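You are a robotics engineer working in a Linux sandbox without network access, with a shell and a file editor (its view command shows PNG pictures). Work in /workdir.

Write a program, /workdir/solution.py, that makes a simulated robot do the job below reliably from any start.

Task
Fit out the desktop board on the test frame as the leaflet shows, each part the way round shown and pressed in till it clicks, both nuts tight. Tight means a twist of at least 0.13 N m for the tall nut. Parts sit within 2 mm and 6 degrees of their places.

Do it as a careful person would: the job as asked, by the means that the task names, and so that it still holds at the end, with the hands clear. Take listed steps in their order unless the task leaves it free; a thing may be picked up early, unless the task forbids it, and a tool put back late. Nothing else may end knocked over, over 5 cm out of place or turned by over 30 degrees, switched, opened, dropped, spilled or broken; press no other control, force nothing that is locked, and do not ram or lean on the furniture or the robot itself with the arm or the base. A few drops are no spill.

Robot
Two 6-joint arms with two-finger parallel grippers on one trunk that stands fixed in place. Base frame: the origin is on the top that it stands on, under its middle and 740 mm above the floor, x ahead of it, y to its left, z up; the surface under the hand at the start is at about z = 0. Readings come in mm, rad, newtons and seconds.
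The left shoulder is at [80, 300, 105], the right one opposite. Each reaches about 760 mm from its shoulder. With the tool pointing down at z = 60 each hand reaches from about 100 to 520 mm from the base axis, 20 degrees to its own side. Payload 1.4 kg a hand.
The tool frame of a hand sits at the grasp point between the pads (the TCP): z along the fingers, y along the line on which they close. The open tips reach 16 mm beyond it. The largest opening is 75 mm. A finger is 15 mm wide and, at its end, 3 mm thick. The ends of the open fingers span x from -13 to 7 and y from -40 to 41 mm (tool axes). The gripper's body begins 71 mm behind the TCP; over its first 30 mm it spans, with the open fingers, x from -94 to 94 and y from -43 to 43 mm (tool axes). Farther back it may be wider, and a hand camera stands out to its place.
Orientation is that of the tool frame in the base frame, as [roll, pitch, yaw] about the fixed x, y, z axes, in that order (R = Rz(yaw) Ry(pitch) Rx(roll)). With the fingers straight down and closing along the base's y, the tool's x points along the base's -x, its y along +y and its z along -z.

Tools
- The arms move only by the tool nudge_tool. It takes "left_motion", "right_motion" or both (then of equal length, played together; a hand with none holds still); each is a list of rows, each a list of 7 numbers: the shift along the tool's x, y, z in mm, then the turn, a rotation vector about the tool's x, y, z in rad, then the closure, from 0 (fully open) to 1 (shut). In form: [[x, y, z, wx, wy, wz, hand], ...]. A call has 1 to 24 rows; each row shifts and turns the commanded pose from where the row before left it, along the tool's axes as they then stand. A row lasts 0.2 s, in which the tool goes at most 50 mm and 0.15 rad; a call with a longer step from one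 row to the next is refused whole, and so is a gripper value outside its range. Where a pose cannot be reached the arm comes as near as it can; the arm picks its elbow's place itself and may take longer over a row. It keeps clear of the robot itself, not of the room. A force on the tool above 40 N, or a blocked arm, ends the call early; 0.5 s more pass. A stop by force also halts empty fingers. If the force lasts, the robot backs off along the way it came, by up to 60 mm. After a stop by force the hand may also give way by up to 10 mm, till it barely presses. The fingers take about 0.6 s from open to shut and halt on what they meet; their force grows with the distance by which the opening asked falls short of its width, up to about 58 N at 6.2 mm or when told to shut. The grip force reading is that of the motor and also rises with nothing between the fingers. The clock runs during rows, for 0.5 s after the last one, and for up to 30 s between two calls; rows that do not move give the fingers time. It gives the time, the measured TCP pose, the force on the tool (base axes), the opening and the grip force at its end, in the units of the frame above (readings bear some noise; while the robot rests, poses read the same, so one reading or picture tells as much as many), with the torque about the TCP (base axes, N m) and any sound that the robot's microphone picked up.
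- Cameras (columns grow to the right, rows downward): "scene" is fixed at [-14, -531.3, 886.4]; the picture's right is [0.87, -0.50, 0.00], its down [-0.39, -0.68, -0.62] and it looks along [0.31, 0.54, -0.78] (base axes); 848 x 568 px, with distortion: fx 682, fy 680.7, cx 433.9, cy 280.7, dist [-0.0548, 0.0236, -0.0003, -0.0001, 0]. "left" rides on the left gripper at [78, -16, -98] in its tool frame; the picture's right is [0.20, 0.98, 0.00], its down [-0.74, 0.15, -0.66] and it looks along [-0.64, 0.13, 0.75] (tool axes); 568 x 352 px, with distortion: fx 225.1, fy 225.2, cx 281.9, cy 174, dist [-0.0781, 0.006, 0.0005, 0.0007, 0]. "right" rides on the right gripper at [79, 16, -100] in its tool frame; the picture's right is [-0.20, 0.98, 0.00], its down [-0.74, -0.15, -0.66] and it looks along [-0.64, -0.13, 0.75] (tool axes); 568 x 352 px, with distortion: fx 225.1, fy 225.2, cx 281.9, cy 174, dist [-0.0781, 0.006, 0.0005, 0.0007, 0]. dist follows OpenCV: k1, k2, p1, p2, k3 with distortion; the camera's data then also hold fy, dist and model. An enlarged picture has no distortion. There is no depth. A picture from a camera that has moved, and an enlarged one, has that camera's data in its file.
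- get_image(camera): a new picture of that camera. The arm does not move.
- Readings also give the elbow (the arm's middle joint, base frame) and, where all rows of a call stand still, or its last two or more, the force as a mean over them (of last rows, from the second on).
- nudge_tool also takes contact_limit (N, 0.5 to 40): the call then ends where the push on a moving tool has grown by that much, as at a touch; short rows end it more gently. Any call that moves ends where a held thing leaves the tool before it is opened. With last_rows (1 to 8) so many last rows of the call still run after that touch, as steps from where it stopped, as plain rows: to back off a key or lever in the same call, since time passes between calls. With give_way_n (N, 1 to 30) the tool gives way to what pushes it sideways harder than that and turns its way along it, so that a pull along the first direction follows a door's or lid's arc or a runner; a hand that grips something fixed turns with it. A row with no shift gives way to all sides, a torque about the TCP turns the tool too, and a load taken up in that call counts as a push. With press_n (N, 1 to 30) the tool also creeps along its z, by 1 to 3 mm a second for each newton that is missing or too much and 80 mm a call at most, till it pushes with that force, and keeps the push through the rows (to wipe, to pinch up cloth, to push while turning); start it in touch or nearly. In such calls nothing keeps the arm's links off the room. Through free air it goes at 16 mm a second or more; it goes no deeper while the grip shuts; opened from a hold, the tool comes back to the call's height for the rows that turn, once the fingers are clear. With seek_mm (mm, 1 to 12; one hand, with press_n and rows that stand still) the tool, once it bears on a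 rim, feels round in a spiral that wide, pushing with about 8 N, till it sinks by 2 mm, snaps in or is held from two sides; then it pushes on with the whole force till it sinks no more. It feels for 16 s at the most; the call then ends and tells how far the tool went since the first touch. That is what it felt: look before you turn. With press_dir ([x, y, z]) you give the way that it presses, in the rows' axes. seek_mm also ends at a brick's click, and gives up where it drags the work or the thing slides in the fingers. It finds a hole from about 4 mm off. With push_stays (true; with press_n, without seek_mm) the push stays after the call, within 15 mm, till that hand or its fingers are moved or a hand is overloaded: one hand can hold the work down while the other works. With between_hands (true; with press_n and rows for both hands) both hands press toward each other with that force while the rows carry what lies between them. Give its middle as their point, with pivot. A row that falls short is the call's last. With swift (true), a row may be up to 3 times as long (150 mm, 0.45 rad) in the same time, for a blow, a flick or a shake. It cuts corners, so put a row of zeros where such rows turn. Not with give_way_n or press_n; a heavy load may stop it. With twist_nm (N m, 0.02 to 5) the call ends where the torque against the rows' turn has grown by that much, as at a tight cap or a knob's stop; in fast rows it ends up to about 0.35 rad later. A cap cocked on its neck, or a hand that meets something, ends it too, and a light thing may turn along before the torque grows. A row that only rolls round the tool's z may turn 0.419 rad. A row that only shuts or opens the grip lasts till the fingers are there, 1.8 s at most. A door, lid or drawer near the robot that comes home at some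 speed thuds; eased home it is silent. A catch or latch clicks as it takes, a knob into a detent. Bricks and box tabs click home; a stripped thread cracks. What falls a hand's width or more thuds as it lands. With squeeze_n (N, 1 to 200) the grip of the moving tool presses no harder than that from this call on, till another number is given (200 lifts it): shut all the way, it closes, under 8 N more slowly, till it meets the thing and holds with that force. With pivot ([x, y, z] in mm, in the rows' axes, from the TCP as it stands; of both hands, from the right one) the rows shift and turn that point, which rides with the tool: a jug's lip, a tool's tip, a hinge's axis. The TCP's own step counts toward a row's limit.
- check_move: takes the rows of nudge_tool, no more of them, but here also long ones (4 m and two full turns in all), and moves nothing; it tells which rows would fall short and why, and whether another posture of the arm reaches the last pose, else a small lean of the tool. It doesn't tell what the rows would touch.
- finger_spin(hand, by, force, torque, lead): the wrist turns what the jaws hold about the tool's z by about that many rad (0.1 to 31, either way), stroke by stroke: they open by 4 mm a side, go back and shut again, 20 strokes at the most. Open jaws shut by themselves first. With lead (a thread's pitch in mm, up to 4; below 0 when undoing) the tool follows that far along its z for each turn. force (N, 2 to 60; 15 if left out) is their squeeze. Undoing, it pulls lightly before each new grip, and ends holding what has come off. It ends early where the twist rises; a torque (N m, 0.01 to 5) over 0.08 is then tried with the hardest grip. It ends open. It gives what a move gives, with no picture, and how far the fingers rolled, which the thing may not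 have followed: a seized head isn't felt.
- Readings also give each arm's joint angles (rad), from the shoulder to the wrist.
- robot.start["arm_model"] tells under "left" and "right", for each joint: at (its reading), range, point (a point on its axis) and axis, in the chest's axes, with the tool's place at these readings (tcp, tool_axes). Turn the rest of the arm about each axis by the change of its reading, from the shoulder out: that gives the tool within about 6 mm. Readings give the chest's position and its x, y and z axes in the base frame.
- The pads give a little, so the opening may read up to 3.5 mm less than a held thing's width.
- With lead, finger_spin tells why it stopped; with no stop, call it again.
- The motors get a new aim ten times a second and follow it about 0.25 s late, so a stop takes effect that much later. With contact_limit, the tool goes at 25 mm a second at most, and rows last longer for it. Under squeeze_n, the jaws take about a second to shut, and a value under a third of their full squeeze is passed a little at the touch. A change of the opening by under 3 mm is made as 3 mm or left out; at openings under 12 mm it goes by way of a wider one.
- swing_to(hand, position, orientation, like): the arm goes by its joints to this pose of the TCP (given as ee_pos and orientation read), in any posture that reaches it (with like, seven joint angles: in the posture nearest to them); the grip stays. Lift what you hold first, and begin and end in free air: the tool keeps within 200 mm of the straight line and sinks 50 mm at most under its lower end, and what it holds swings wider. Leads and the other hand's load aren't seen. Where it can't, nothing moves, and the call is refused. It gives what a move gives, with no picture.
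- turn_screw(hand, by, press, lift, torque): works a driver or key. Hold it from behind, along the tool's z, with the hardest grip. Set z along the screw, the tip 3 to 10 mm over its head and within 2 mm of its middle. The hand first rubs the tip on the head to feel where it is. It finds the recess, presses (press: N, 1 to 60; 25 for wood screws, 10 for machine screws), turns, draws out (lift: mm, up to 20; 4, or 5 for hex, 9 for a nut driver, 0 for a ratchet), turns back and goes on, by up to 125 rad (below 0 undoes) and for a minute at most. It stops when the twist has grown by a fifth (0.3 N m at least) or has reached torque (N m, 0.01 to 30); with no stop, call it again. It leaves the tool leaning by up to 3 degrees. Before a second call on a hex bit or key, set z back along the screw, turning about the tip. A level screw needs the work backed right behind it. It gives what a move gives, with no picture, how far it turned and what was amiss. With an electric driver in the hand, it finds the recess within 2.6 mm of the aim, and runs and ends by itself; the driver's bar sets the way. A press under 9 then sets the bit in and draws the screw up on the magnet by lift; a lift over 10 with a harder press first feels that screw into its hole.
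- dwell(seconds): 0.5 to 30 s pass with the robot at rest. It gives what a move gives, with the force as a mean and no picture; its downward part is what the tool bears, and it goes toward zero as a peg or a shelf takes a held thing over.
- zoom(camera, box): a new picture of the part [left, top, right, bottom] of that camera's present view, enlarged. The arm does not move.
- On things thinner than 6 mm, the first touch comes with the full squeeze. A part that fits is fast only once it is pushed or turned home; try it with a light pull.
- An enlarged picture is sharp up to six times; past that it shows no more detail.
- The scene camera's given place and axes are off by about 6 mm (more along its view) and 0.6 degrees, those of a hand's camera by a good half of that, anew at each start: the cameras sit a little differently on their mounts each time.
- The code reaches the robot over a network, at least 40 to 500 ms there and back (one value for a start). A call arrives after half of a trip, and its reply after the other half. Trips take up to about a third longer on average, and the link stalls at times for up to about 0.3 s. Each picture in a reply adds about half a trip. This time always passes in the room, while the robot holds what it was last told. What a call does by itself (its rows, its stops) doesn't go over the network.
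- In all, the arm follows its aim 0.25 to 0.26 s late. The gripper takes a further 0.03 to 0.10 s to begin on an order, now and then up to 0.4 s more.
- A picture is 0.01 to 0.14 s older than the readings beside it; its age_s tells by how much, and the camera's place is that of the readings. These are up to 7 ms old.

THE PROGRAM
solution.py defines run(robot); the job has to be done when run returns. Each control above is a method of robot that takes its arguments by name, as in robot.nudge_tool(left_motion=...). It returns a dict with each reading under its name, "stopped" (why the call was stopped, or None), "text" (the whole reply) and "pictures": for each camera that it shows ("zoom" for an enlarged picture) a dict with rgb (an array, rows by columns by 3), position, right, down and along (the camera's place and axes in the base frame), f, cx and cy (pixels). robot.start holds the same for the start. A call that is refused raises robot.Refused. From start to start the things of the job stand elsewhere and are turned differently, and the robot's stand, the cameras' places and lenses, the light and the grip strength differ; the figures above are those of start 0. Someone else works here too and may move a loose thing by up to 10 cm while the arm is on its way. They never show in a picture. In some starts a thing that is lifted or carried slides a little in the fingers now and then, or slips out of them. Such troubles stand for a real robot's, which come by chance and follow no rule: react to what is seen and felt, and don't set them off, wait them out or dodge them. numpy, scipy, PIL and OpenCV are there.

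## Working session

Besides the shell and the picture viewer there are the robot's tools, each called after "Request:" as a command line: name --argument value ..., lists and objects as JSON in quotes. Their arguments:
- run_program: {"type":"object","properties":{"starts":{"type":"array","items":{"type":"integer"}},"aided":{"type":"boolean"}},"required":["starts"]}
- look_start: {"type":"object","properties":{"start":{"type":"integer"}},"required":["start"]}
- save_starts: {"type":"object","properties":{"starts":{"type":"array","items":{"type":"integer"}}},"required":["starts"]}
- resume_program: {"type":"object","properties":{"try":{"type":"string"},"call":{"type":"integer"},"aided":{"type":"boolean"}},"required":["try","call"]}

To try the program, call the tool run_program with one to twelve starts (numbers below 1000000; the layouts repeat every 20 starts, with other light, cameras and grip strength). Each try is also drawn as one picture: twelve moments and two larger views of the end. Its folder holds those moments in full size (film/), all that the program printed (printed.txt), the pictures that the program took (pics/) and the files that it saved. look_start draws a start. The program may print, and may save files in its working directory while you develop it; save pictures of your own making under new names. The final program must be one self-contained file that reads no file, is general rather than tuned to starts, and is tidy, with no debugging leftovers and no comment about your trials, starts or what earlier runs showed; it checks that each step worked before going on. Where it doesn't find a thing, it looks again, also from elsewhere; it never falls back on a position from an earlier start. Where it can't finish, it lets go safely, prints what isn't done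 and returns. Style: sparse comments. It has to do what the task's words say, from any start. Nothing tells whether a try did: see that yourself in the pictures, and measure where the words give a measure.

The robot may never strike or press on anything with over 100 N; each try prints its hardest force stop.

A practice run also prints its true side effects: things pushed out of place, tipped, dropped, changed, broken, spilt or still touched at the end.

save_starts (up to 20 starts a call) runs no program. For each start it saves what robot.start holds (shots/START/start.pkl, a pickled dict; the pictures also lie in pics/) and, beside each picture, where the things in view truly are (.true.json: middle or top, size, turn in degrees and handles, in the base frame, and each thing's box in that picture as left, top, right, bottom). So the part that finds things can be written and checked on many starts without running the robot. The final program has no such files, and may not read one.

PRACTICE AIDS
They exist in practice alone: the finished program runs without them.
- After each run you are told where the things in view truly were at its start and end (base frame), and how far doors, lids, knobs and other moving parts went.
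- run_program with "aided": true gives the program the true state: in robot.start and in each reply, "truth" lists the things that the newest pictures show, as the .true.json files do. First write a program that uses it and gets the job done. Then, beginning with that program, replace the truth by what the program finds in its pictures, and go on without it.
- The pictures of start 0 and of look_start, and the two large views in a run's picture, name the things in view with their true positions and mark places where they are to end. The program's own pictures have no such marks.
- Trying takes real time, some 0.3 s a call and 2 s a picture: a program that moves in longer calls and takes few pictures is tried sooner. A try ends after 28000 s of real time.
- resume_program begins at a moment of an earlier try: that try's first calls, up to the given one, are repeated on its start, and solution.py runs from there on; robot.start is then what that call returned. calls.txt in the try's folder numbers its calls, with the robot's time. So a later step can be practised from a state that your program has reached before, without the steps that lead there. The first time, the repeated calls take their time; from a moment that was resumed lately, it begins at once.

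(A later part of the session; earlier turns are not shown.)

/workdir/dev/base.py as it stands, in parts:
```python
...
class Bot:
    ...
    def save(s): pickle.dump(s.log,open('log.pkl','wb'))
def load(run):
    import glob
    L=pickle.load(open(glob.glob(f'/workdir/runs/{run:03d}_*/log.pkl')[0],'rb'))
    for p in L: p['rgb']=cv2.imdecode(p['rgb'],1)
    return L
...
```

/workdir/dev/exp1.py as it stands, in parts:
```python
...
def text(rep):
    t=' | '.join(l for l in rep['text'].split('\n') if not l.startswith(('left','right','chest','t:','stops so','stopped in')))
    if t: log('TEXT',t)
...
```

Request:
run_program --starts '[80,82,83,84,86,93,94,96,98,99]'

```text
start 80: the program ran to its end; ended at 2641 s after 1379 calls; force stops 1, the hardest at 41 N; side effects: none; picture: runs/031_start80/film.png
truly, at the start (base frame, mm): desktop processor middle [260.0, 175.0, 18.0], turned -90.0 degrees; finned cooler middle [437.0, 224.0, 25.0], turned -105.0 degrees; tall nut middle [234.0, 278.0, 15.0], turned 146.0 degrees; tall nut middle [206.0, 213.0, 14.0], turned 144.0 degrees; cooler fan middle [417.0, 329.0, 16.0], turned 103.0 degrees; red memory stick middle [370.0, 250.0, 24.0], turned -90.0 degrees; red memory stick middle [320.0, 250.0, 24.0], turned -90.0 degrees; graphics card middle [298.0, -214.0, 18.0], turned -90.0 degrees; red test card middle [413.0, -250.0, 36.0], turned -90.0 degrees; power module middle [439.0, -353.0, 14.0], turned -85.0 degrees; beeper middle [387.0, -282.0, 14.0], turned -78.0 degrees; yellow boot stick middle [285.0, -315.0, 32.0], turned -90.0 degrees; rumpled work t-shirt middle [592.0, -207.0, 44.0], its own corners (two of the hem, then the upper outer ends) [[498.0, -215.0, 3.0],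 [602.0, -189.0, 2.0], [511.0, -336.0, 12.0], [523.0, -148.0, 1.0]], the middle of its top edge [702.0, -239.0, 5.0], 12% lying open; desktop leaflet middle [625.0, 147.0, 133.0], turned -89.0 degrees; folded work t-shirt middle [394.0, -589.0, 29.0], turned -89.0 degrees; folded work t-shirt middle [411.0, -584.0, 9.0], turned -91.0 degrees
truly, at the end (base frame, mm): finned cooler middle [364.0, -19.0, 55.0], turned -90.0 degrees; tall nut middle [364.0, -58.0, 63.0], turned -120.0 degrees; tall nut middle [364.0, 22.0, 63.0], turned -69.0 degrees; cooler fan middle [364.0, -19.0, 76.0], turned 0.0 degrees; red memory stick middle [310.0, -24.0, 48.0], turned -90.0 degrees; red memory stick middle [285.0, -24.0, 48.0], turned -90.0 degrees; graphics card middle [362.0, 60.0, 66.0], turned -90.0 degrees; red test card middle [392.0, 89.0, 60.0], turned -90.0 degrees; power module middle [385.0, -90.0, 51.0], turned -90.0 degrees; beeper middle [424.0, 25.0, 44.0], turned -90.0 degrees; yellow boot stick middle [424.0, -38.0, 57.0], turned -90.0 degrees; folded work t-shirt middle [394.0, -589.0, 29.0], turned -89.0 degrees; folded work t-shirt middle [411.0, -584.0, 9.0], turned -91.0 degrees; rumpled work t-shirt middle [592.0, -207.0, 44.0], its own corners (two of the hem, then the upper outer ends) [[498.0, -215.0, 3.0], [602.0, -189.0, 2.0], [511.0, -336.0, 12.0], [523.0, -148.0, 1.0]], the middle of its top edge [702.0, -239.0, 5.0], 12% lying open; desktop leaflet middle [625.0, 147.0, 133.0], turned -89.0 degrees
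processor: the processor has to be gripped anew
graphics card: the graphics card has slipped out of the fingers
graphics card: the fingers do not shut on the graphics card
graphics card: the graphics card has slipped out of the fingers
The board is fitted out.

start 82: the program ran to its end; ended at 2326 s after 1403 calls; force stops 1, the hardest at 40 N; side effects: none; picture: runs/031_start82/film.png
truly, at the start (base frame, mm): desktop processor middle [260.0, 75.0, 18.0], turned -90.0 degrees; finned cooler middle [448.0, 117.0, 25.0], turned 152.0 degrees; tall nut middle [229.0, 280.0, 13.0], turned 157.0 degrees; tall nut middle [199.0, 205.0, 12.0], turned -168.0 degrees; cooler fan middle [440.0, 215.0, 16.0], turned -90.0 degrees; red memory stick middle [370.0, 150.0, 24.0], turned -90.0 degrees; red memory stick middle [320.0, 150.0, 24.0], turned -90.0 degrees; graphics card middle [252.0, -286.0, 16.0], turned -179.0 degrees; red test card middle [413.0, -350.0, 36.0], turned -90.0 degrees; power module middle [202.0, -447.0, 13.0], turned 180.0 degrees; beeper middle [452.0, -382.0, 14.0], turned 36.0 degrees; yellow boot stick middle [285.0, -415.0, 32.0], turned -90.0 degrees; rumpled work t-shirt middle [592.0, -307.0, 44.0], its own corners (two of the hem, then the upper outer ends) [[498.0, -315.0, 3.0], [602.0, -289.0, 2.0], [511.0, -436.0, 12.0], [523.0, -248.0, 1.0]], the middle of its top edge [702.0, -339.0, 5.0], 12% lying open; test frame middle [355.0, -100.0, 29.0], turned -90.0 degrees; green work board middle [345.0, -100.0, 11.0], turned -90.0 degrees; desktop leaflet middle [631.0, 71.0, 133.0], turned -91.0 degrees
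truly, at the end (base frame, mm): finned cooler middle [364.0, -120.0, 55.0], turned 90.0 degrees; tall nut middle [363.0, -160.0, 63.0], turned -88.0 degrees; tall nut middle [363.0, -80.0, 63.0], turned 85.0 degrees; cooler fan middle [364.0, -121.0, 76.0], turned -90.0 degrees; red memory stick middle [309.0, -126.0, 48.0], turned -90.0 degrees; red memory stick middle [285.0, -125.0, 48.0], turned -90.0 degrees; graphics card middle [362.0, -42.0, 66.0], turned -90.0 degrees; red test card middle [392.0, -13.0, 60.0], turned -90.0 degrees; power module middle [385.0, -192.0, 51.0], turned -90.0 degrees; beeper middle [423.0, -77.0, 44.0], turned -91.0 degrees; yellow boot stick middle [423.0, -140.0, 57.0], turned 90.0 degrees; folded work t-shirt middle [394.0, -689.0, 29.0], turned -89.0 degrees; rumpled work t-shirt middle [592.0, -307.0, 44.0], its own corners (two of the hem, then the upper outer ends) [[498.0, -315.0, 3.0], [602.0, -289.0, 2.0], [511.0, -436.0, 12.0], [523.0, -248.0, 1.0]], the middle of its top edge [702.0, -339.0, 5.0], 12% lying open; folded work t-shirt middle [411.0, -684.0, 9.0], turned -91.0 degrees; test frame middle [355.0, -102.0, 29.0], turned -90.0 degrees; green work board middle [345.0, -101.0, 11.0], turned -90.0 degrees
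beeper: the beeper has to be gripped anew
beeper: the beeper does not enter its socket
graphics card: the graphics card has slipped out of the fingers
The board is fitted out.

start 83: the program ran to its end; ended at 2454 s after 1369 calls; force stops 0; side effects: none; picture: runs/031_start83/film.png
truly, at the start (base frame, mm): desktop processor middle [260.0, 275.0, 18.0], turned -90.0 degrees; finned cooler middle [420.0, 296.0, 25.0], turned 87.0 degrees; tall nut middle [312.0, 501.0, 7.0], turned -47.0 degrees; tall nut middle [192.0, 244.0, 7.0], turned 166.0 degrees; cooler fan middle [467.0, 447.0, 16.0], turned 92.0 degrees; red memory stick middle [370.0, 350.0, 24.0], turned -90.0 degrees; red memory stick middle [320.0, 350.0, 24.0], turned -90.0 degrees; graphics card middle [221.0, -97.0, 15.0], turned -85.0 degrees; red test card middle [413.0, -150.0, 36.0], turned -90.0 degrees; power module middle [205.0, -200.0, 14.0], turned 173.0 degrees; beeper middle [197.0, 75.0, 10.0], turned -149.0 degrees; yellow boot stick middle [285.0, -215.0, 32.0], turned -90.0 degrees; desktop leaflet middle [614.0, 296.0, 133.0], turned -90.0 degrees; folded work t-shirt middle [394.0, -489.0, 29.0], turned -89.0 degrees; folded work t-shirt middle [411.0, -484.0, 9.0], turned -91.0 degrees; test frame middle [355.0, 100.0, 29.0], turned -90.0 degrees
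truly, at the end (base frame, mm): finned cooler middle [364.0, 82.0, 55.0], turned 90.0 degrees; tall nut middle [363.0, 43.0, 63.0], turned -179.0 degrees; tall nut middle [363.0, 123.0, 63.0], turned -120.0 degrees; cooler fan middle [364.0, 82.0, 76.0], turned -90.0 degrees; red memory stick middle [309.0, 77.0, 48.0], turned -90.0 degrees; red memory stick middle [284.0, 77.0, 48.0], turned -90.0 degrees; graphics card middle [362.0, 161.0, 66.0], turned -90.0 degrees; red test card middle [391.0, 190.0, 60.0], turned -90.0 degrees; power module middle [385.0, 11.0, 51.0], turned -90.0 degrees; beeper middle [423.0, 126.0, 44.0], turned 89.0 degrees; yellow boot stick middle [423.0, 63.0, 57.0], turned -90.0 degrees; folded work t-shirt middle [394.0, -489.0, 29.0], turned -89.0 degrees; folded work t-shirt middle [411.0, -484.0, 9.0], turned -91.0 degrees; desktop leaflet middle [614.0, 296.0, 133.0], turned -90.0 degrees; test frame middle [355.0, 101.0, 29.0], turned -90.0 degrees; green work board middle [345.0, 100.0, 11.0], turned -90.0 degrees
test card: the test card is not seen at its socket
The board is fitted out.

start 84: the program ran to its end; ended at 2284 s after 1316 calls; force stops 0; side effects: none; picture: runs/031_start84/film.png
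truly, at the start (base frame, mm): desktop processor middle [210.0, 125.0, 18.0], turned -90.0 degrees; finned cooler middle [390.0, 150.0, 25.0], turned -90.0 degrees; tall nut middle [127.0, 165.0, 7.0], turned 141.0 degrees; tall nut middle [174.0, 231.0, 15.0], turned 96.0 degrees; cooler fan middle [390.0, 265.0, 16.0], turned -90.0 degrees; red memory stick middle [320.0, 200.0, 24.0], turned -90.0 degrees; red memory stick middle [270.0, 200.0, 24.0], turned -90.0 degrees; graphics card middle [174.0, -274.0, 16.0], turned -96.0 degrees; red test card middle [363.0, -300.0, 36.0], turned -90.0 degrees; power module middle [270.0, -361.0, 14.0], turned 18.0 degrees; beeper middle [325.0, -414.0, 14.0], turned -78.0 degrees; yellow boot stick middle [235.0, -365.0, 32.0], turned -90.0 degrees; rumpled work t-shirt middle [542.0, -257.0, 44.0], its own corners (two of the hem, then the upper outer ends) [[448.0, -265.0, 3.0], [552.0, -239.0, 2.0], [461.0, -386.0, 12.0], [473.0, -198.0, 1.0]], the middle of its top edge [652.0, -289.0, 5.0], 12% lying open; desktop leaflet middle [554.0, 165.0, 133.0], turned -92.0 degrees; test frame middle [305.0, -50.0, 29.0], turned -90.0 degrees; green work board middle [295.0, -50.0, 11.0], turned -90.0 degrees
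truly, at the end (base frame, mm): desktop processor middle [314.0, -69.0, 36.0], turned -90.0 degrees; finned cooler middle [314.0, -70.0, 55.0], turned -90.0 degrees; tall nut middle [313.0, -109.0, 63.0], turned 93.0 degrees; tall nut middle [313.0, -29.0, 63.0], turned -7.0 degrees; cooler fan middle [314.0, -70.0, 76.0], turned -90.0 degrees; red memory stick middle [259.0, -75.0, 48.0], turned -90.0 degrees; red memory stick middle [235.0, -75.0, 48.0], turned -90.0 degrees; graphics card middle [312.0, 9.0, 66.0], turned -90.0 degrees; red test card middle [341.0, 38.0, 60.0], turned -90.0 degrees; beeper middle [373.0, -26.0, 44.0], turned -90.0 degrees; folded work t-shirt middle [344.0, -639.0, 29.0], turned -89.0 degrees; folded work t-shirt middle [361.0, -634.0, 9.0], turned -91.0 degrees; rumpled work t-shirt middle [542.0, -257.0, 44.0], its own corners (two of the hem, then the upper outer ends) [[448.0, -265.0, 3.0], [552.0, -239.0, 2.0], [461.0, -386.0, 12.0], [473.0, -198.0, 1.0]], the middle of its top edge [652.0, -289.0, 5.0], 12% lying open; desktop leaflet middle [554.0, 165.0, 133.0], turned -92.0 degrees; test frame middle [305.0, -51.0, 29.0], turned -90.0 degrees
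processor: the processor is not between the fingers
The board is fitted out.

start 86: the program ran to its end; ended at 1999 s after 1120 calls; force stops 1, the hardest at 41 N; side effects: none; picture: runs/031_start86/film.png
truly, at the start (base frame, mm): desktop processor middle [260.0, 75.0, 18.0], turned -90.0 degrees; finned cooler middle [456.0, 120.0, 25.0], turned 51.0 degrees; tall nut middle [223.0, -44.0, 15.0], turned -129.0 degrees; tall nut middle [232.0, 277.0, 14.0], turned 91.0 degrees; cooler fan middle [457.0, 246.0, 16.0], turned -180.0 degrees; red memory stick middle [370.0, 150.0, 24.0], turned -90.0 degrees; red memory stick middle [320.0, 150.0, 24.0], turned -90.0 degrees; graphics card middle [294.0, -296.0, 15.0], turned 1.0 degrees; red test card middle [413.0, -350.0, 36.0], turned -90.0 degrees; power module middle [217.0, -415.0, 14.0], turned 148.0 degrees; beeper middle [223.0, -491.0, 6.0], turned 28.0 degrees; yellow boot stick middle [285.0, -415.0, 32.0], turned -90.0 degrees; rumpled work t-shirt middle [592.0, -307.0, 44.0], its own corners (two of the hem, then the upper outer ends) [[498.0, -315.0, 3.0], [602.0, -289.0, 2.0], [511.0, -436.0, 12.0], [523.0, -248.0, 1.0]], the middle of its top edge [702.0, -339.0, 5.0], 12% lying open; test frame middle [355.0, -100.0, 29.0], turned -90.0 degrees; green work board middle [345.0, -100.0, 11.0], turned -90.0 degrees; desktop leaflet middle [632.0, 71.0, 133.0], turned -92.0 degrees
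truly, at the end (base frame, mm): finned cooler middle [364.0, -119.0, 55.0], turned -90.0 degrees; tall nut middle [363.0, -159.0, 63.0], turned -54.0 degrees; red memory stick middle [310.0, -125.0, 48.0], turned -90.0 degrees; graphics card middle [361.0, -41.0, 66.0], turned -90.0 degrees; red test card middle [391.0, -12.0, 60.0], turned -90.0 degrees; power module middle [385.0, -191.0, 51.0], turned -90.0 degrees; beeper middle [423.0, -76.0, 44.0], turned 91.0 degrees; yellow boot stick middle [423.0, -138.0, 57.0], turned 90.0 degrees; folded work t-shirt middle [394.0, -689.0, 29.0], turned -89.0 degrees; rumpled work t-shirt middle [592.0, -307.0, 44.0], its own corners (two of the hem, then the upper outer ends) [[498.0, -315.0, 3.0], [602.0, -289.0, 2.0], [511.0, -436.0, 12.0], [523.0, -248.0, 1.0]], the middle of its top edge [702.0, -339.0, 5.0], 12% lying open; folded work t-shirt middle [411.0, -684.0, 9.0], turned -91.0 degrees; test frame middle [355.0, -101.0, 29.0], turned -90.0 degrees; green work board middle [345.0, -100.0, 11.0], turned -90.0 degrees
The board is fitted out.

start 93: the program ran to its end; ended at 1821 s after 1200 calls; force stops 0; side effects: none; picture: runs/031_start93/film.png
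truly, at the start (base frame, mm): desktop processor middle [260.0, 75.0, 18.0], turned -90.0 degrees; finned cooler middle [440.0, 100.0, 25.0], turned -90.0 degrees; tall nut middle [220.0, 242.0, 15.0], turned 178.0 degrees; tall nut middle [365.0, 290.0, 11.0], turned 158.0 degrees; cooler fan middle [452.0, 248.0, 16.0], turned -23.0 degrees; red memory stick middle [370.0, 150.0, 24.0], turned -90.0 degrees; red memory stick middle [320.0, 150.0, 24.0], turned -90.0 degrees; graphics card middle [208.0, -377.0, 16.0], turned 95.0 degrees; red test card middle [413.0, -350.0, 36.0], turned -90.0 degrees; power module middle [281.0, -294.0, 14.0], turned 133.0 degrees; beeper middle [339.0, -452.0, 14.0], turned 77.0 degrees; yellow boot stick middle [285.0, -415.0, 32.0], turned -90.0 degrees; rumpled work t-shirt middle [592.0, -307.0, 44.0], its own corners (two of the hem, then the upper outer ends) [[498.0, -315.0, 3.0], [602.0, -289.0, 2.0], [511.0, -436.0, 12.0], [523.0, -248.0, 1.0]], the middle of its top edge [702.0, -339.0, 5.0], 12% lying open; test frame middle [355.0, -100.0, 29.0], turned -90.0 degrees; green work board middle [345.0, -100.0, 11.0], turned -90.0 degrees; desktop leaflet middle [618.0, 43.0, 133.0], turned -92.0 degrees
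truly, at the end (base frame, mm): desktop processor middle [363.0, -118.0, 36.0], turned -90.0 degrees; finned cooler middle [363.0, -119.0, 55.0], turned -90.0 degrees; tall nut middle [363.0, -159.0, 63.0], turned 127.0 degrees; cooler fan middle [363.0, -120.0, 76.0], turned -90.0 degrees; red memory stick middle [309.0, -125.0, 48.0], turned -90.0 degrees; red memory stick middle [284.0, -125.0, 48.0], turned -90.0 degrees; graphics card middle [361.0, -41.0, 66.0], turned -90.0 degrees; red test card middle [391.0, -12.0, 60.0], turned -90.0 degrees; power module middle [385.0, -191.0, 51.0], turned -90.0 degrees; beeper middle [423.0, -76.0, 44.0], turned -90.0 degrees; yellow boot stick middle [423.0, -139.0, 57.0], turned 90.0 degrees; folded work t-shirt middle [394.0, -689.0, 29.0], turned -89.0 degrees; folded work t-shirt middle [411.0, -684.0, 9.0], turned -91.0 degrees; rumpled work t-shirt middle [592.0, -307.0, 44.0], its own corners (two of the hem, then the upper outer ends) [[498.0, -315.0, 3.0], [602.0, -289.0, 2.0], [511.0, -436.0, 12.0], [523.0, -248.0, 1.0]], the middle of its top edge [702.0, -339.0, 5.0], 12% lying open; test frame middle [355.0, -101.0, 29.0], turned -90.0 degrees; green work board middle [345.0, -100.0, 11.0], turned -90.0 degrees
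The board is fitted out.

start 94: the program ran to its end; ended at 2092 s after 1210 calls; force stops 1, the hardest at 40 N; side effects: none; picture: runs/031_start94/film.png
truly, at the start (base frame, mm): desktop processor middle [260.0, 75.0, 18.0], turned -90.0 degrees; finned cooler middle [440.0, 100.0, 25.0], turned -90.0 degrees; tall nut middle [246.0, 188.0, 15.0], turned -107.0 degrees; tall nut middle [453.0, 277.0, 14.0], turned 50.0 degrees; cooler fan middle [440.0, 215.0, 16.0], turned -90.0 degrees; red memory stick middle [370.0, 150.0, 24.0], turned -90.0 degrees; red memory stick middle [320.0, 150.0, 24.0], turned -90.0 degrees; graphics card middle [204.0, -189.0, 16.0], turned 177.0 degrees; red test card middle [413.0, -350.0, 36.0], turned -90.0 degrees; power module middle [230.0, -392.0, 14.0], turned 145.0 degrees; beeper middle [180.0, -49.0, 6.0], turned -151.0 degrees; yellow boot stick middle [285.0, -415.0, 32.0], turned -90.0 degrees; rumpled work t-shirt middle [592.0, -307.0, 44.0], its own corners (two of the hem, then the upper outer ends) [[498.0, -315.0, 3.0], [602.0, -289.0, 2.0], [511.0, -436.0, 12.0], [523.0, -248.0, 1.0]], the middle of its top edge [702.0, -339.0, 5.0], 12% lying open; test frame middle [355.0, -100.0, 29.0], turned -90.0 degrees; green work board middle [345.0, -100.0, 11.0], turned -90.0 degrees; desktop leaflet middle [626.0, 84.0, 133.0], turned -90.0 degrees
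truly, at the end (base frame, mm): finned cooler middle [364.0, -120.0, 55.0], turned -90.0 degrees; tall nut middle [363.0, -79.0, 63.0], turned 58.0 degrees; tall nut middle [363.0, -159.0, 63.0], turned -29.0 degrees; cooler fan middle [364.0, -120.0, 76.0], turned -90.0 degrees; red memory stick middle [310.0, -125.0, 48.0], turned -90.0 degrees; red memory stick middle [284.0, -125.0, 49.0], turned -90.0 degrees; graphics card middle [362.0, -41.0, 66.0], turned -90.0 degrees; red test card middle [391.0, -12.0, 60.0], turned -90.0 degrees; power module middle [385.0, -191.0, 51.0], turned -90.0 degrees; beeper middle [423.0, -76.0, 44.0], turned 90.0 degrees; yellow boot stick middle [423.0, -138.0, 57.0], turned 90.0 degrees; folded work t-shirt middle [394.0, -689.0, 29.0], turned -89.0 degrees; rumpled work t-shirt middle [592.0, -307.0, 44.0], its own corners (two of the hem, then the upper outer ends) [[498.0, -315.0, 3.0], [602.0, -289.0, 2.0], [511.0, -436.0, 12.0], [523.0, -248.0, 1.0]], the middle of its top edge [702.0, -339.0, 5.0], 12% lying open; folded work t-shirt middle [411.0, -684.0, 9.0], turned -91.0 degrees; test frame middle [355.0, -101.0, 29.0], turned -90.0 degrees; green work board middle [345.0, -100.0, 11.0], turned -90.0 degrees
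beeper: the beeper is not where it was
The board is fitted out.

start 96: the program ran to its end; ended at 2675 s after 1348 calls; force stops 1, the hardest at 41 N; side effects: none; picture: runs/031_start96/film.png
truly, at the start (base frame, mm): desktop processor middle [210.0, 125.0, 18.0], turned -90.0 degrees; finned cooler middle [390.0, 150.0, 25.0], turned -90.0 degrees; tall nut middle [150.0, 325.0, 12.0], turned 155.0 degrees; tall nut middle [124.0, 254.0, 7.0], turned -5.0 degrees; cooler fan middle [381.0, 298.0, 16.0], turned 97.0 degrees; red memory stick middle [320.0, 200.0, 24.0], turned -90.0 degrees; red memory stick middle [270.0, 200.0, 24.0], turned -90.0 degrees; graphics card middle [219.0, -221.0, 14.0], turned 159.0 degrees; red test card middle [363.0, -300.0, 36.0], turned -90.0 degrees; power module middle [321.0, -335.0, 14.0], turned 89.0 degrees; beeper middle [144.0, -21.0, 6.0], turned -60.0 degrees; yellow boot stick middle [235.0, -365.0, 32.0], turned -90.0 degrees; rumpled work t-shirt middle [542.0, -257.0, 44.0], its own corners (two of the hem, then the upper outer ends) [[448.0, -265.0, 3.0], [552.0, -239.0, 2.0], [461.0, -386.0, 12.0], [473.0, -198.0, 1.0]], the middle of its top edge [652.0, -289.0, 5.0], 12% lying open; desktop leaflet middle [575.0, 193.0, 133.0], turned -87.0 degrees; test frame middle [305.0, -50.0, 29.0], turned -90.0 degrees; green work board middle [295.0, -50.0, 11.0], turned -90.0 degrees
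truly, at the end (base frame, mm): finned cooler middle [314.0, -69.0, 55.0], turned -90.0 degrees; tall nut middle [313.0, -108.0, 63.0], turned -111.0 degrees; tall nut middle [313.0, -28.0, 63.0], turned 113.0 degrees; cooler fan middle [314.0, -69.0, 76.0], turned 90.0 degrees; red memory stick middle [260.0, -74.0, 48.0], turned -90.0 degrees; red memory stick middle [234.0, -74.0, 48.0], turned -90.0 degrees; graphics card middle [312.0, 9.0, 66.0], turned -90.0 degrees; red test card middle [341.0, 38.0, 60.0], turned -90.0 degrees; power module middle [335.0, -141.0, 52.0], turned -90.0 degrees; beeper middle [373.0, -25.0, 44.0], turned 90.0 degrees; yellow boot stick middle [373.0, -88.0, 57.0], turned 90.0 degrees; folded work t-shirt middle [344.0, -639.0, 29.0], turned -89.0 degrees; folded work t-shirt middle [361.0, -634.0, 9.0], turned -91.0 degrees; rumpled work t-shirt middle [542.0, -257.0, 44.0], its own corners (two of the hem, then the upper outer ends) [[448.0, -265.0, 3.0], [552.0, -239.0, 2.0], [461.0, -386.0, 12.0], [473.0, -198.0, 1.0]], the middle of its top edge [652.0, -289.0, 5.0], 12% lying open; desktop leaflet middle [575.0, 193.0, 133.0], turned -87.0 degrees; test frame middle [305.0, -50.0, 29.0], turned -90.0 degrees
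processor: the processor has shifted in the fingers
nut: an arm cannot go on
power module: the power module is not where it was
beeper: the beeper has to be gripped anew
The board is fitted out.

start 98: the program ran to its end; ended at 2078 s after 1327 calls; force stops 2, the hardest at 43 N; side effects: none; picture: runs/031_start98/film.png
truly, at the start (base frame, mm): desktop processor middle [260.0, 175.0, 18.0], turned -90.0 degrees; finned cooler middle [440.0, 200.0, 25.0], turned -90.0 degrees; tall nut middle [215.0, 354.0, 15.0], turned 157.0 degrees; tall nut middle [217.0, 40.0, 15.0], turned -154.0 degrees; cooler fan middle [416.0, 323.0, 16.0], turned -7.0 degrees; red memory stick middle [370.0, 250.0, 24.0], turned -90.0 degrees; red memory stick middle [320.0, 250.0, 24.0], turned -90.0 degrees; graphics card middle [201.0, -307.0, 15.0], turned 180.0 degrees; red test card middle [413.0, -250.0, 36.0], turned -90.0 degrees; power module middle [224.0, -172.0, 14.0], turned -163.0 degrees; beeper middle [467.0, -186.0, 14.0], turned 41.0 degrees; yellow boot stick middle [285.0, -315.0, 32.0], turned -90.0 degrees; rumpled work t-shirt middle [592.0, -207.0, 44.0], its own corners (two of the hem, then the upper outer ends) [[498.0, -215.0, 3.0], [602.0, -189.0, 2.0], [511.0, -336.0, 12.0], [523.0, -148.0, 1.0]], the middle of its top edge [702.0, -239.0, 5.0], 12% lying open; desktop leaflet middle [627.0, 162.0, 133.0], turned -91.0 degrees; folded work t-shirt middle [394.0, -589.0, 29.0], turned -89.0 degrees; folded work t-shirt middle [411.0, -584.0, 9.0], turned -91.0 degrees
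truly, at the end (base frame, mm): desktop processor middle [364.0, -18.0, 36.0], turned -90.0 degrees; finned cooler middle [364.0, -19.0, 55.0], turned -90.0 degrees; tall nut middle [364.0, 22.0, 63.0], turned -135.0 degrees; tall nut middle [364.0, -58.0, 63.0], turned 138.0 degrees; cooler fan middle [364.0, -19.0, 76.0], turned -90.0 degrees; red memory stick middle [309.0, -24.0, 48.0], turned -90.0 degrees; red memory stick middle [285.0, -24.0, 48.0], turned -90.0 degrees; graphics card middle [362.0, 59.0, 66.0], turned -90.0 degrees; red test card middle [392.0, 89.0, 60.0], turned -90.0 degrees; power module middle [385.0, -90.0, 51.0], turned -90.0 degrees; beeper middle [424.0, 25.0, 44.0], turned 90.0 degrees; yellow boot stick middle [423.0, -38.0, 57.0], turned -89.0 degrees; folded work t-shirt middle [394.0, -589.0, 29.0], turned -89.0 degrees; folded work t-shirt middle [411.0, -584.0, 9.0], turned -91.0 degrees; rumpled work t-shirt middle [592.0, -207.0, 44.0], its own corners (two of the hem, then the upper outer ends) [[498.0, -215.0, 3.0], [602.0, -189.0, 2.0], [511.0, -336.0, 12.0], [523.0, -148.0, 1.0]], the middle of its top edge [702.0, -239.0, 5.0], 12% lying open; desktop leaflet middle [627.0, 162.0, 133.0], turned -91.0 degrees
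The board is fitted out.

start 99: the program ran to its end; ended at 2548 s after 1370 calls; force stops 2, the hardest at 42 N; side effects: none; picture: runs/031_start99/film.png
truly, at the start (base frame, mm): desktop processor middle [260.0, 175.0, 18.0], turned -90.0 degrees; finned cooler middle [455.0, 207.0, 25.0], turned -173.0 degrees; tall nut middle [275.0, 396.0, 7.0], turned -45.0 degrees; tall nut middle [330.0, 386.0, 12.0], turned 67.0 degrees; cooler fan middle [440.0, 315.0, 16.0], turned -90.0 degrees; red memory stick middle [370.0, 250.0, 24.0], turned -90.0 degrees; red memory stick middle [320.0, 250.0, 24.0], turned -90.0 degrees; graphics card middle [278.0, -173.0, 20.0], turned -69.0 degrees; red test card middle [413.0, -250.0, 36.0], turned -90.0 degrees; power module middle [453.0, -301.0, 27.0], turned -118.0 degrees; yellow boot stick middle [285.0, -315.0, 32.0], turned -90.0 degrees; rumpled work t-shirt middle [592.0, -207.0, 44.0], its own corners (two of the hem, then the upper outer ends) [[498.0, -215.0, 3.0], [602.0, -189.0, 2.0], [511.0, -336.0, 12.0], [523.0, -148.0, 1.0]], the middle of its top edge [702.0, -239.0, 5.0], 12% lying open; desktop leaflet middle [636.0, 221.0, 133.0], turned -90.0 degrees; folded work t-shirt middle [394.0, -589.0, 29.0], turned -89.0 degrees; folded work t-shirt middle [411.0, -584.0, 9.0], turned -91.0 degrees; test frame middle [355.0, 0.0, 29.0], turned -90.0 degrees
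truly, at the end (base frame, mm): finned cooler middle [364.0, -18.0, 55.0], turned 90.0 degrees; tall nut middle [363.0, 22.0, 63.0], turned 178.0 degrees; cooler fan middle [364.0, -18.0, 76.0], turned 90.0 degrees; red memory stick middle [309.0, -23.0, 49.0], turned -90.0 degrees; red memory stick middle [284.0, -23.0, 48.0], turned -90.0 degrees; graphics card middle [362.0, 60.0, 66.0], turned -90.0 degrees; red test card middle [391.0, 89.0, 60.0], turned -90.0 degrees; power module middle [385.0, -90.0, 51.0], turned -90.0 degrees; yellow boot stick middle [423.0, -38.0, 57.0], turned 89.0 degrees; folded work t-shirt middle [394.0, -589.0, 29.0], turned -89.0 degrees; folded work t-shirt middle [411.0, -584.0, 9.0], turned -91.0 degrees; rumpled work t-shirt middle [592.0, -207.0, 44.0], its own corners (two of the hem, then the upper outer ends) [[498.0, -215.0, 3.0], [602.0, -189.0, 2.0], [511.0, -336.0, 12.0], [523.0, -148.0, 1.0]], the middle of its top edge [702.0, -239.0, 5.0], 12% lying open; desktop leaflet middle [636.0, 221.0, 133.0], turned -90.0 degrees
The board is fitted out.
```

```bash
cd /workdir; cmp solution.py dev/sol_031.py && echo same; ls runs/031_start86 runs/031_start86/film; ls runs/031_start86/pics | wc -l; ls runs/031_start86/pics | tail -3; tail -5 runs/031_start86/calls.txt | cut -c1-260; python3 -c "
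from PIL import Image; print(Image.open('runs/031_start86/film.png').size)"
```

```text
same
runs/031_start86:
calls.txt
film
film.png
pics
printed.txt
solution.py

runs/031_start86/film:
00_0s.png
01_48s.png
02_100s.png
03_195s.png
04_318s.png
05_500s.png
06_692s.png
07_905s.png
08_1117s.png
09_1385s.png
10_1707s.png
11_1999s.png
1078
994_zoom.png
999_zoom.json
999_zoom.png
1116 1988.0 s zoom
1117 1988.4 s zoom
1118 1988.8 s zoom
1119 1994.7 s nudge_tool
1120 1998.5 s nudge_tool
(1280, 1000)
```

View /workdir/runs/031_start86/film.png

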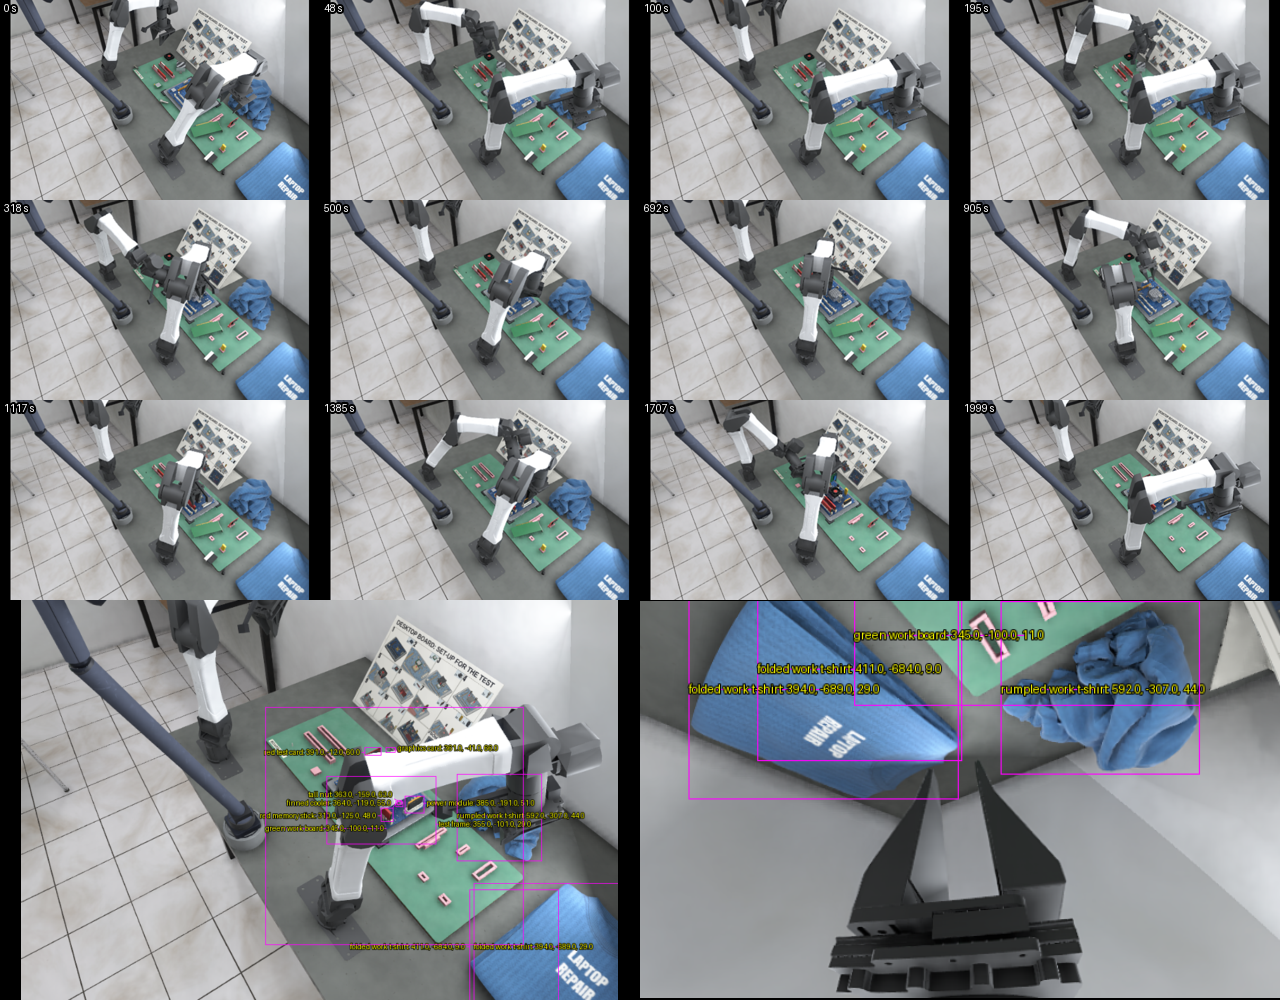

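```bash
cd /workdir; cat > dev/endv.py <<'E'
import sys,glob,json,os,re
from PIL import Image,ImageDraw
run=sys.argv[1]; starts=sys.argv[2:]; W,H=426,264; cols=3
m=Image.new('RGB',(W*cols,H*len(starts)))
for r,s in enumerate(starts):
    d=f'runs/{run}_start{s}/pics'
    fs=sorted(glob.glob(d+'/*.json'),key=lambda f:int(os.path.basename(f).split('_')[0]))[-44:]
    info=[(json.load(open(f)),f) for f in fs]
    info.sort(key=lambda a:a[0]['f'])
    picked=[]
    for j,f in info:
        if all(sum((a-b)**2 for a,b in zip(j['position'],k['position']))>70**2 for k,_ in picked): picked.append((j,f))
    for c,(j,f) in enumerate(picked[:cols]):
        im=Image.open(f[:-5]+'.png').convert('RGB').resize((W,H),Image.LANCZOS); ImageDraw.Draw(im).text((4,4),f'{s} {os.path.basename(f)[:-5]}',fill='yellow'); m.paste(im,(c*W,r*H))
m.save('/tmp/a.png')
E
python3 dev/endv.py 031 84 86 93 99; for s in 80 82 83 84 86 93 94 96 98 99; do echo -n "$s: "; tr '\n' '|' < runs/031_start$s/printed.txt; echo; done; head -3 runs/031_start80/calls.txt; grep -v "zoom$\|nudge_tool$\|get_image$" runs/031_start80/calls.txt | head -12 | cut -c1-200
```

```text
80: processor: the processor has to be gripped anew|graphics card: the graphics card has slipped out of the fingers|graphics card: the fingers do not shut on the graphics card|graphics card: the graphics card has slipped out of the fingers|The board is fitted out.|
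82: beeper: the beeper has to be gripped anew|beeper: the beeper does not enter its socket|graphics card: the graphics card has slipped out of the fingers|The board is fitted out.|
83: test card: the test card is not seen at its socket|The board is fitted out.|
84: processor: the processor is not between the fingers|The board is fitted out.|
86: The board is fitted out.|
93: The board is fitted out.|
94: beeper: the beeper is not where it was|The board is fitted out.|
96: processor: the processor has shifted in the fingers|nut: an arm cannot go on|power module: the power module is not where it was|beeper: the beeper has to be gripped anew|The board is fitted out.|
98: The board is fitted out.|
99: The board is fitted out.|
1 1.8 s nudge_tool
2 4.6 s nudge_tool
3 5.0 s get_image
```

View /tmp/a.png

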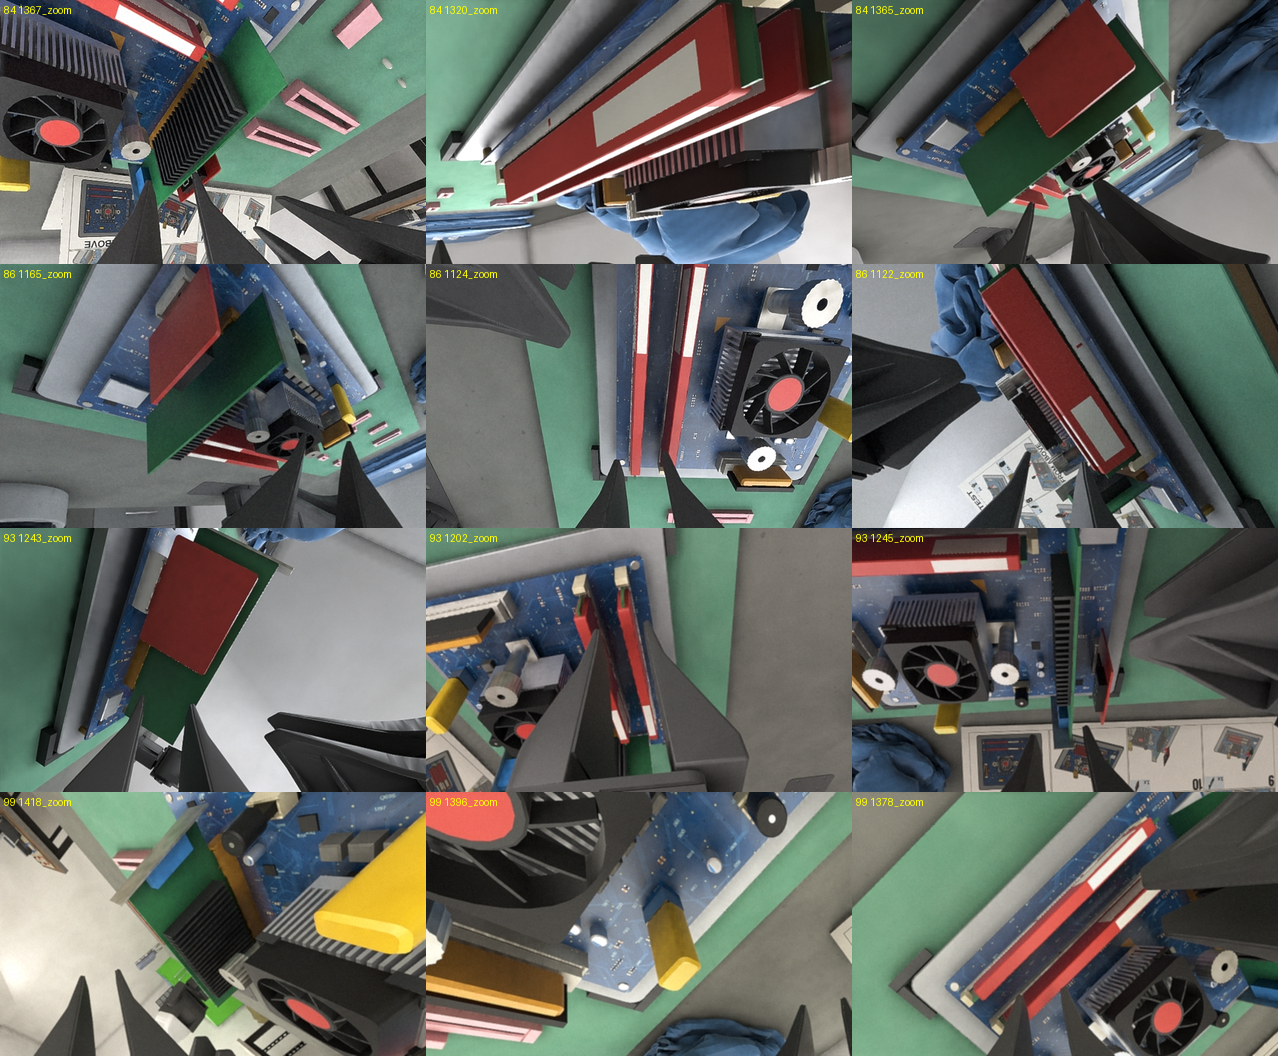

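```bash
cd /workdir; cat > dev/sheet.py <<'E'
import sys,glob,os
from PIL import Image,ImageDraw
d,a,b,n=sys.argv[1],int(sys.argv[2]),int(sys.argv[3]),int(sys.argv[4]); cols=int(sys.argv[5]) if len(sys.argv)>5 else 8
fs=sorted(((int(os.path.basename(f).split('_')[0]),f) for f in glob.glob(f'runs/{d}/pics/*.png')))
fs=[x for x in fs if a<=x[0]<=b]; fs=[fs[int(i*len(fs)/n)] for i in range(n)] if len(fs)>n else fs
W=1280//cols;H=W*352//568
m=Image.new('RGB',(W*cols,H*((len(fs)+cols-1)//cols)))
for k,(i,f) in enumerate(fs):
    im=Image.open(f).convert('RGB').resize((W,H),Image.LANCZOS); ImageDraw.Draw(im).text((2,2),str(i),fill='yellow'); m.paste(im,(k%cols*W,k//cols*H))
m.save('/tmp/a.png')
E
ls runs/031_start80/pics | sort -n | tail -1; ls runs/031_start82/pics | sort -n | tail -1; python3 dev/sheet.py 031_start80 1120 1300 56
```

```text
1446_zoom.png
1467_zoom.png
```

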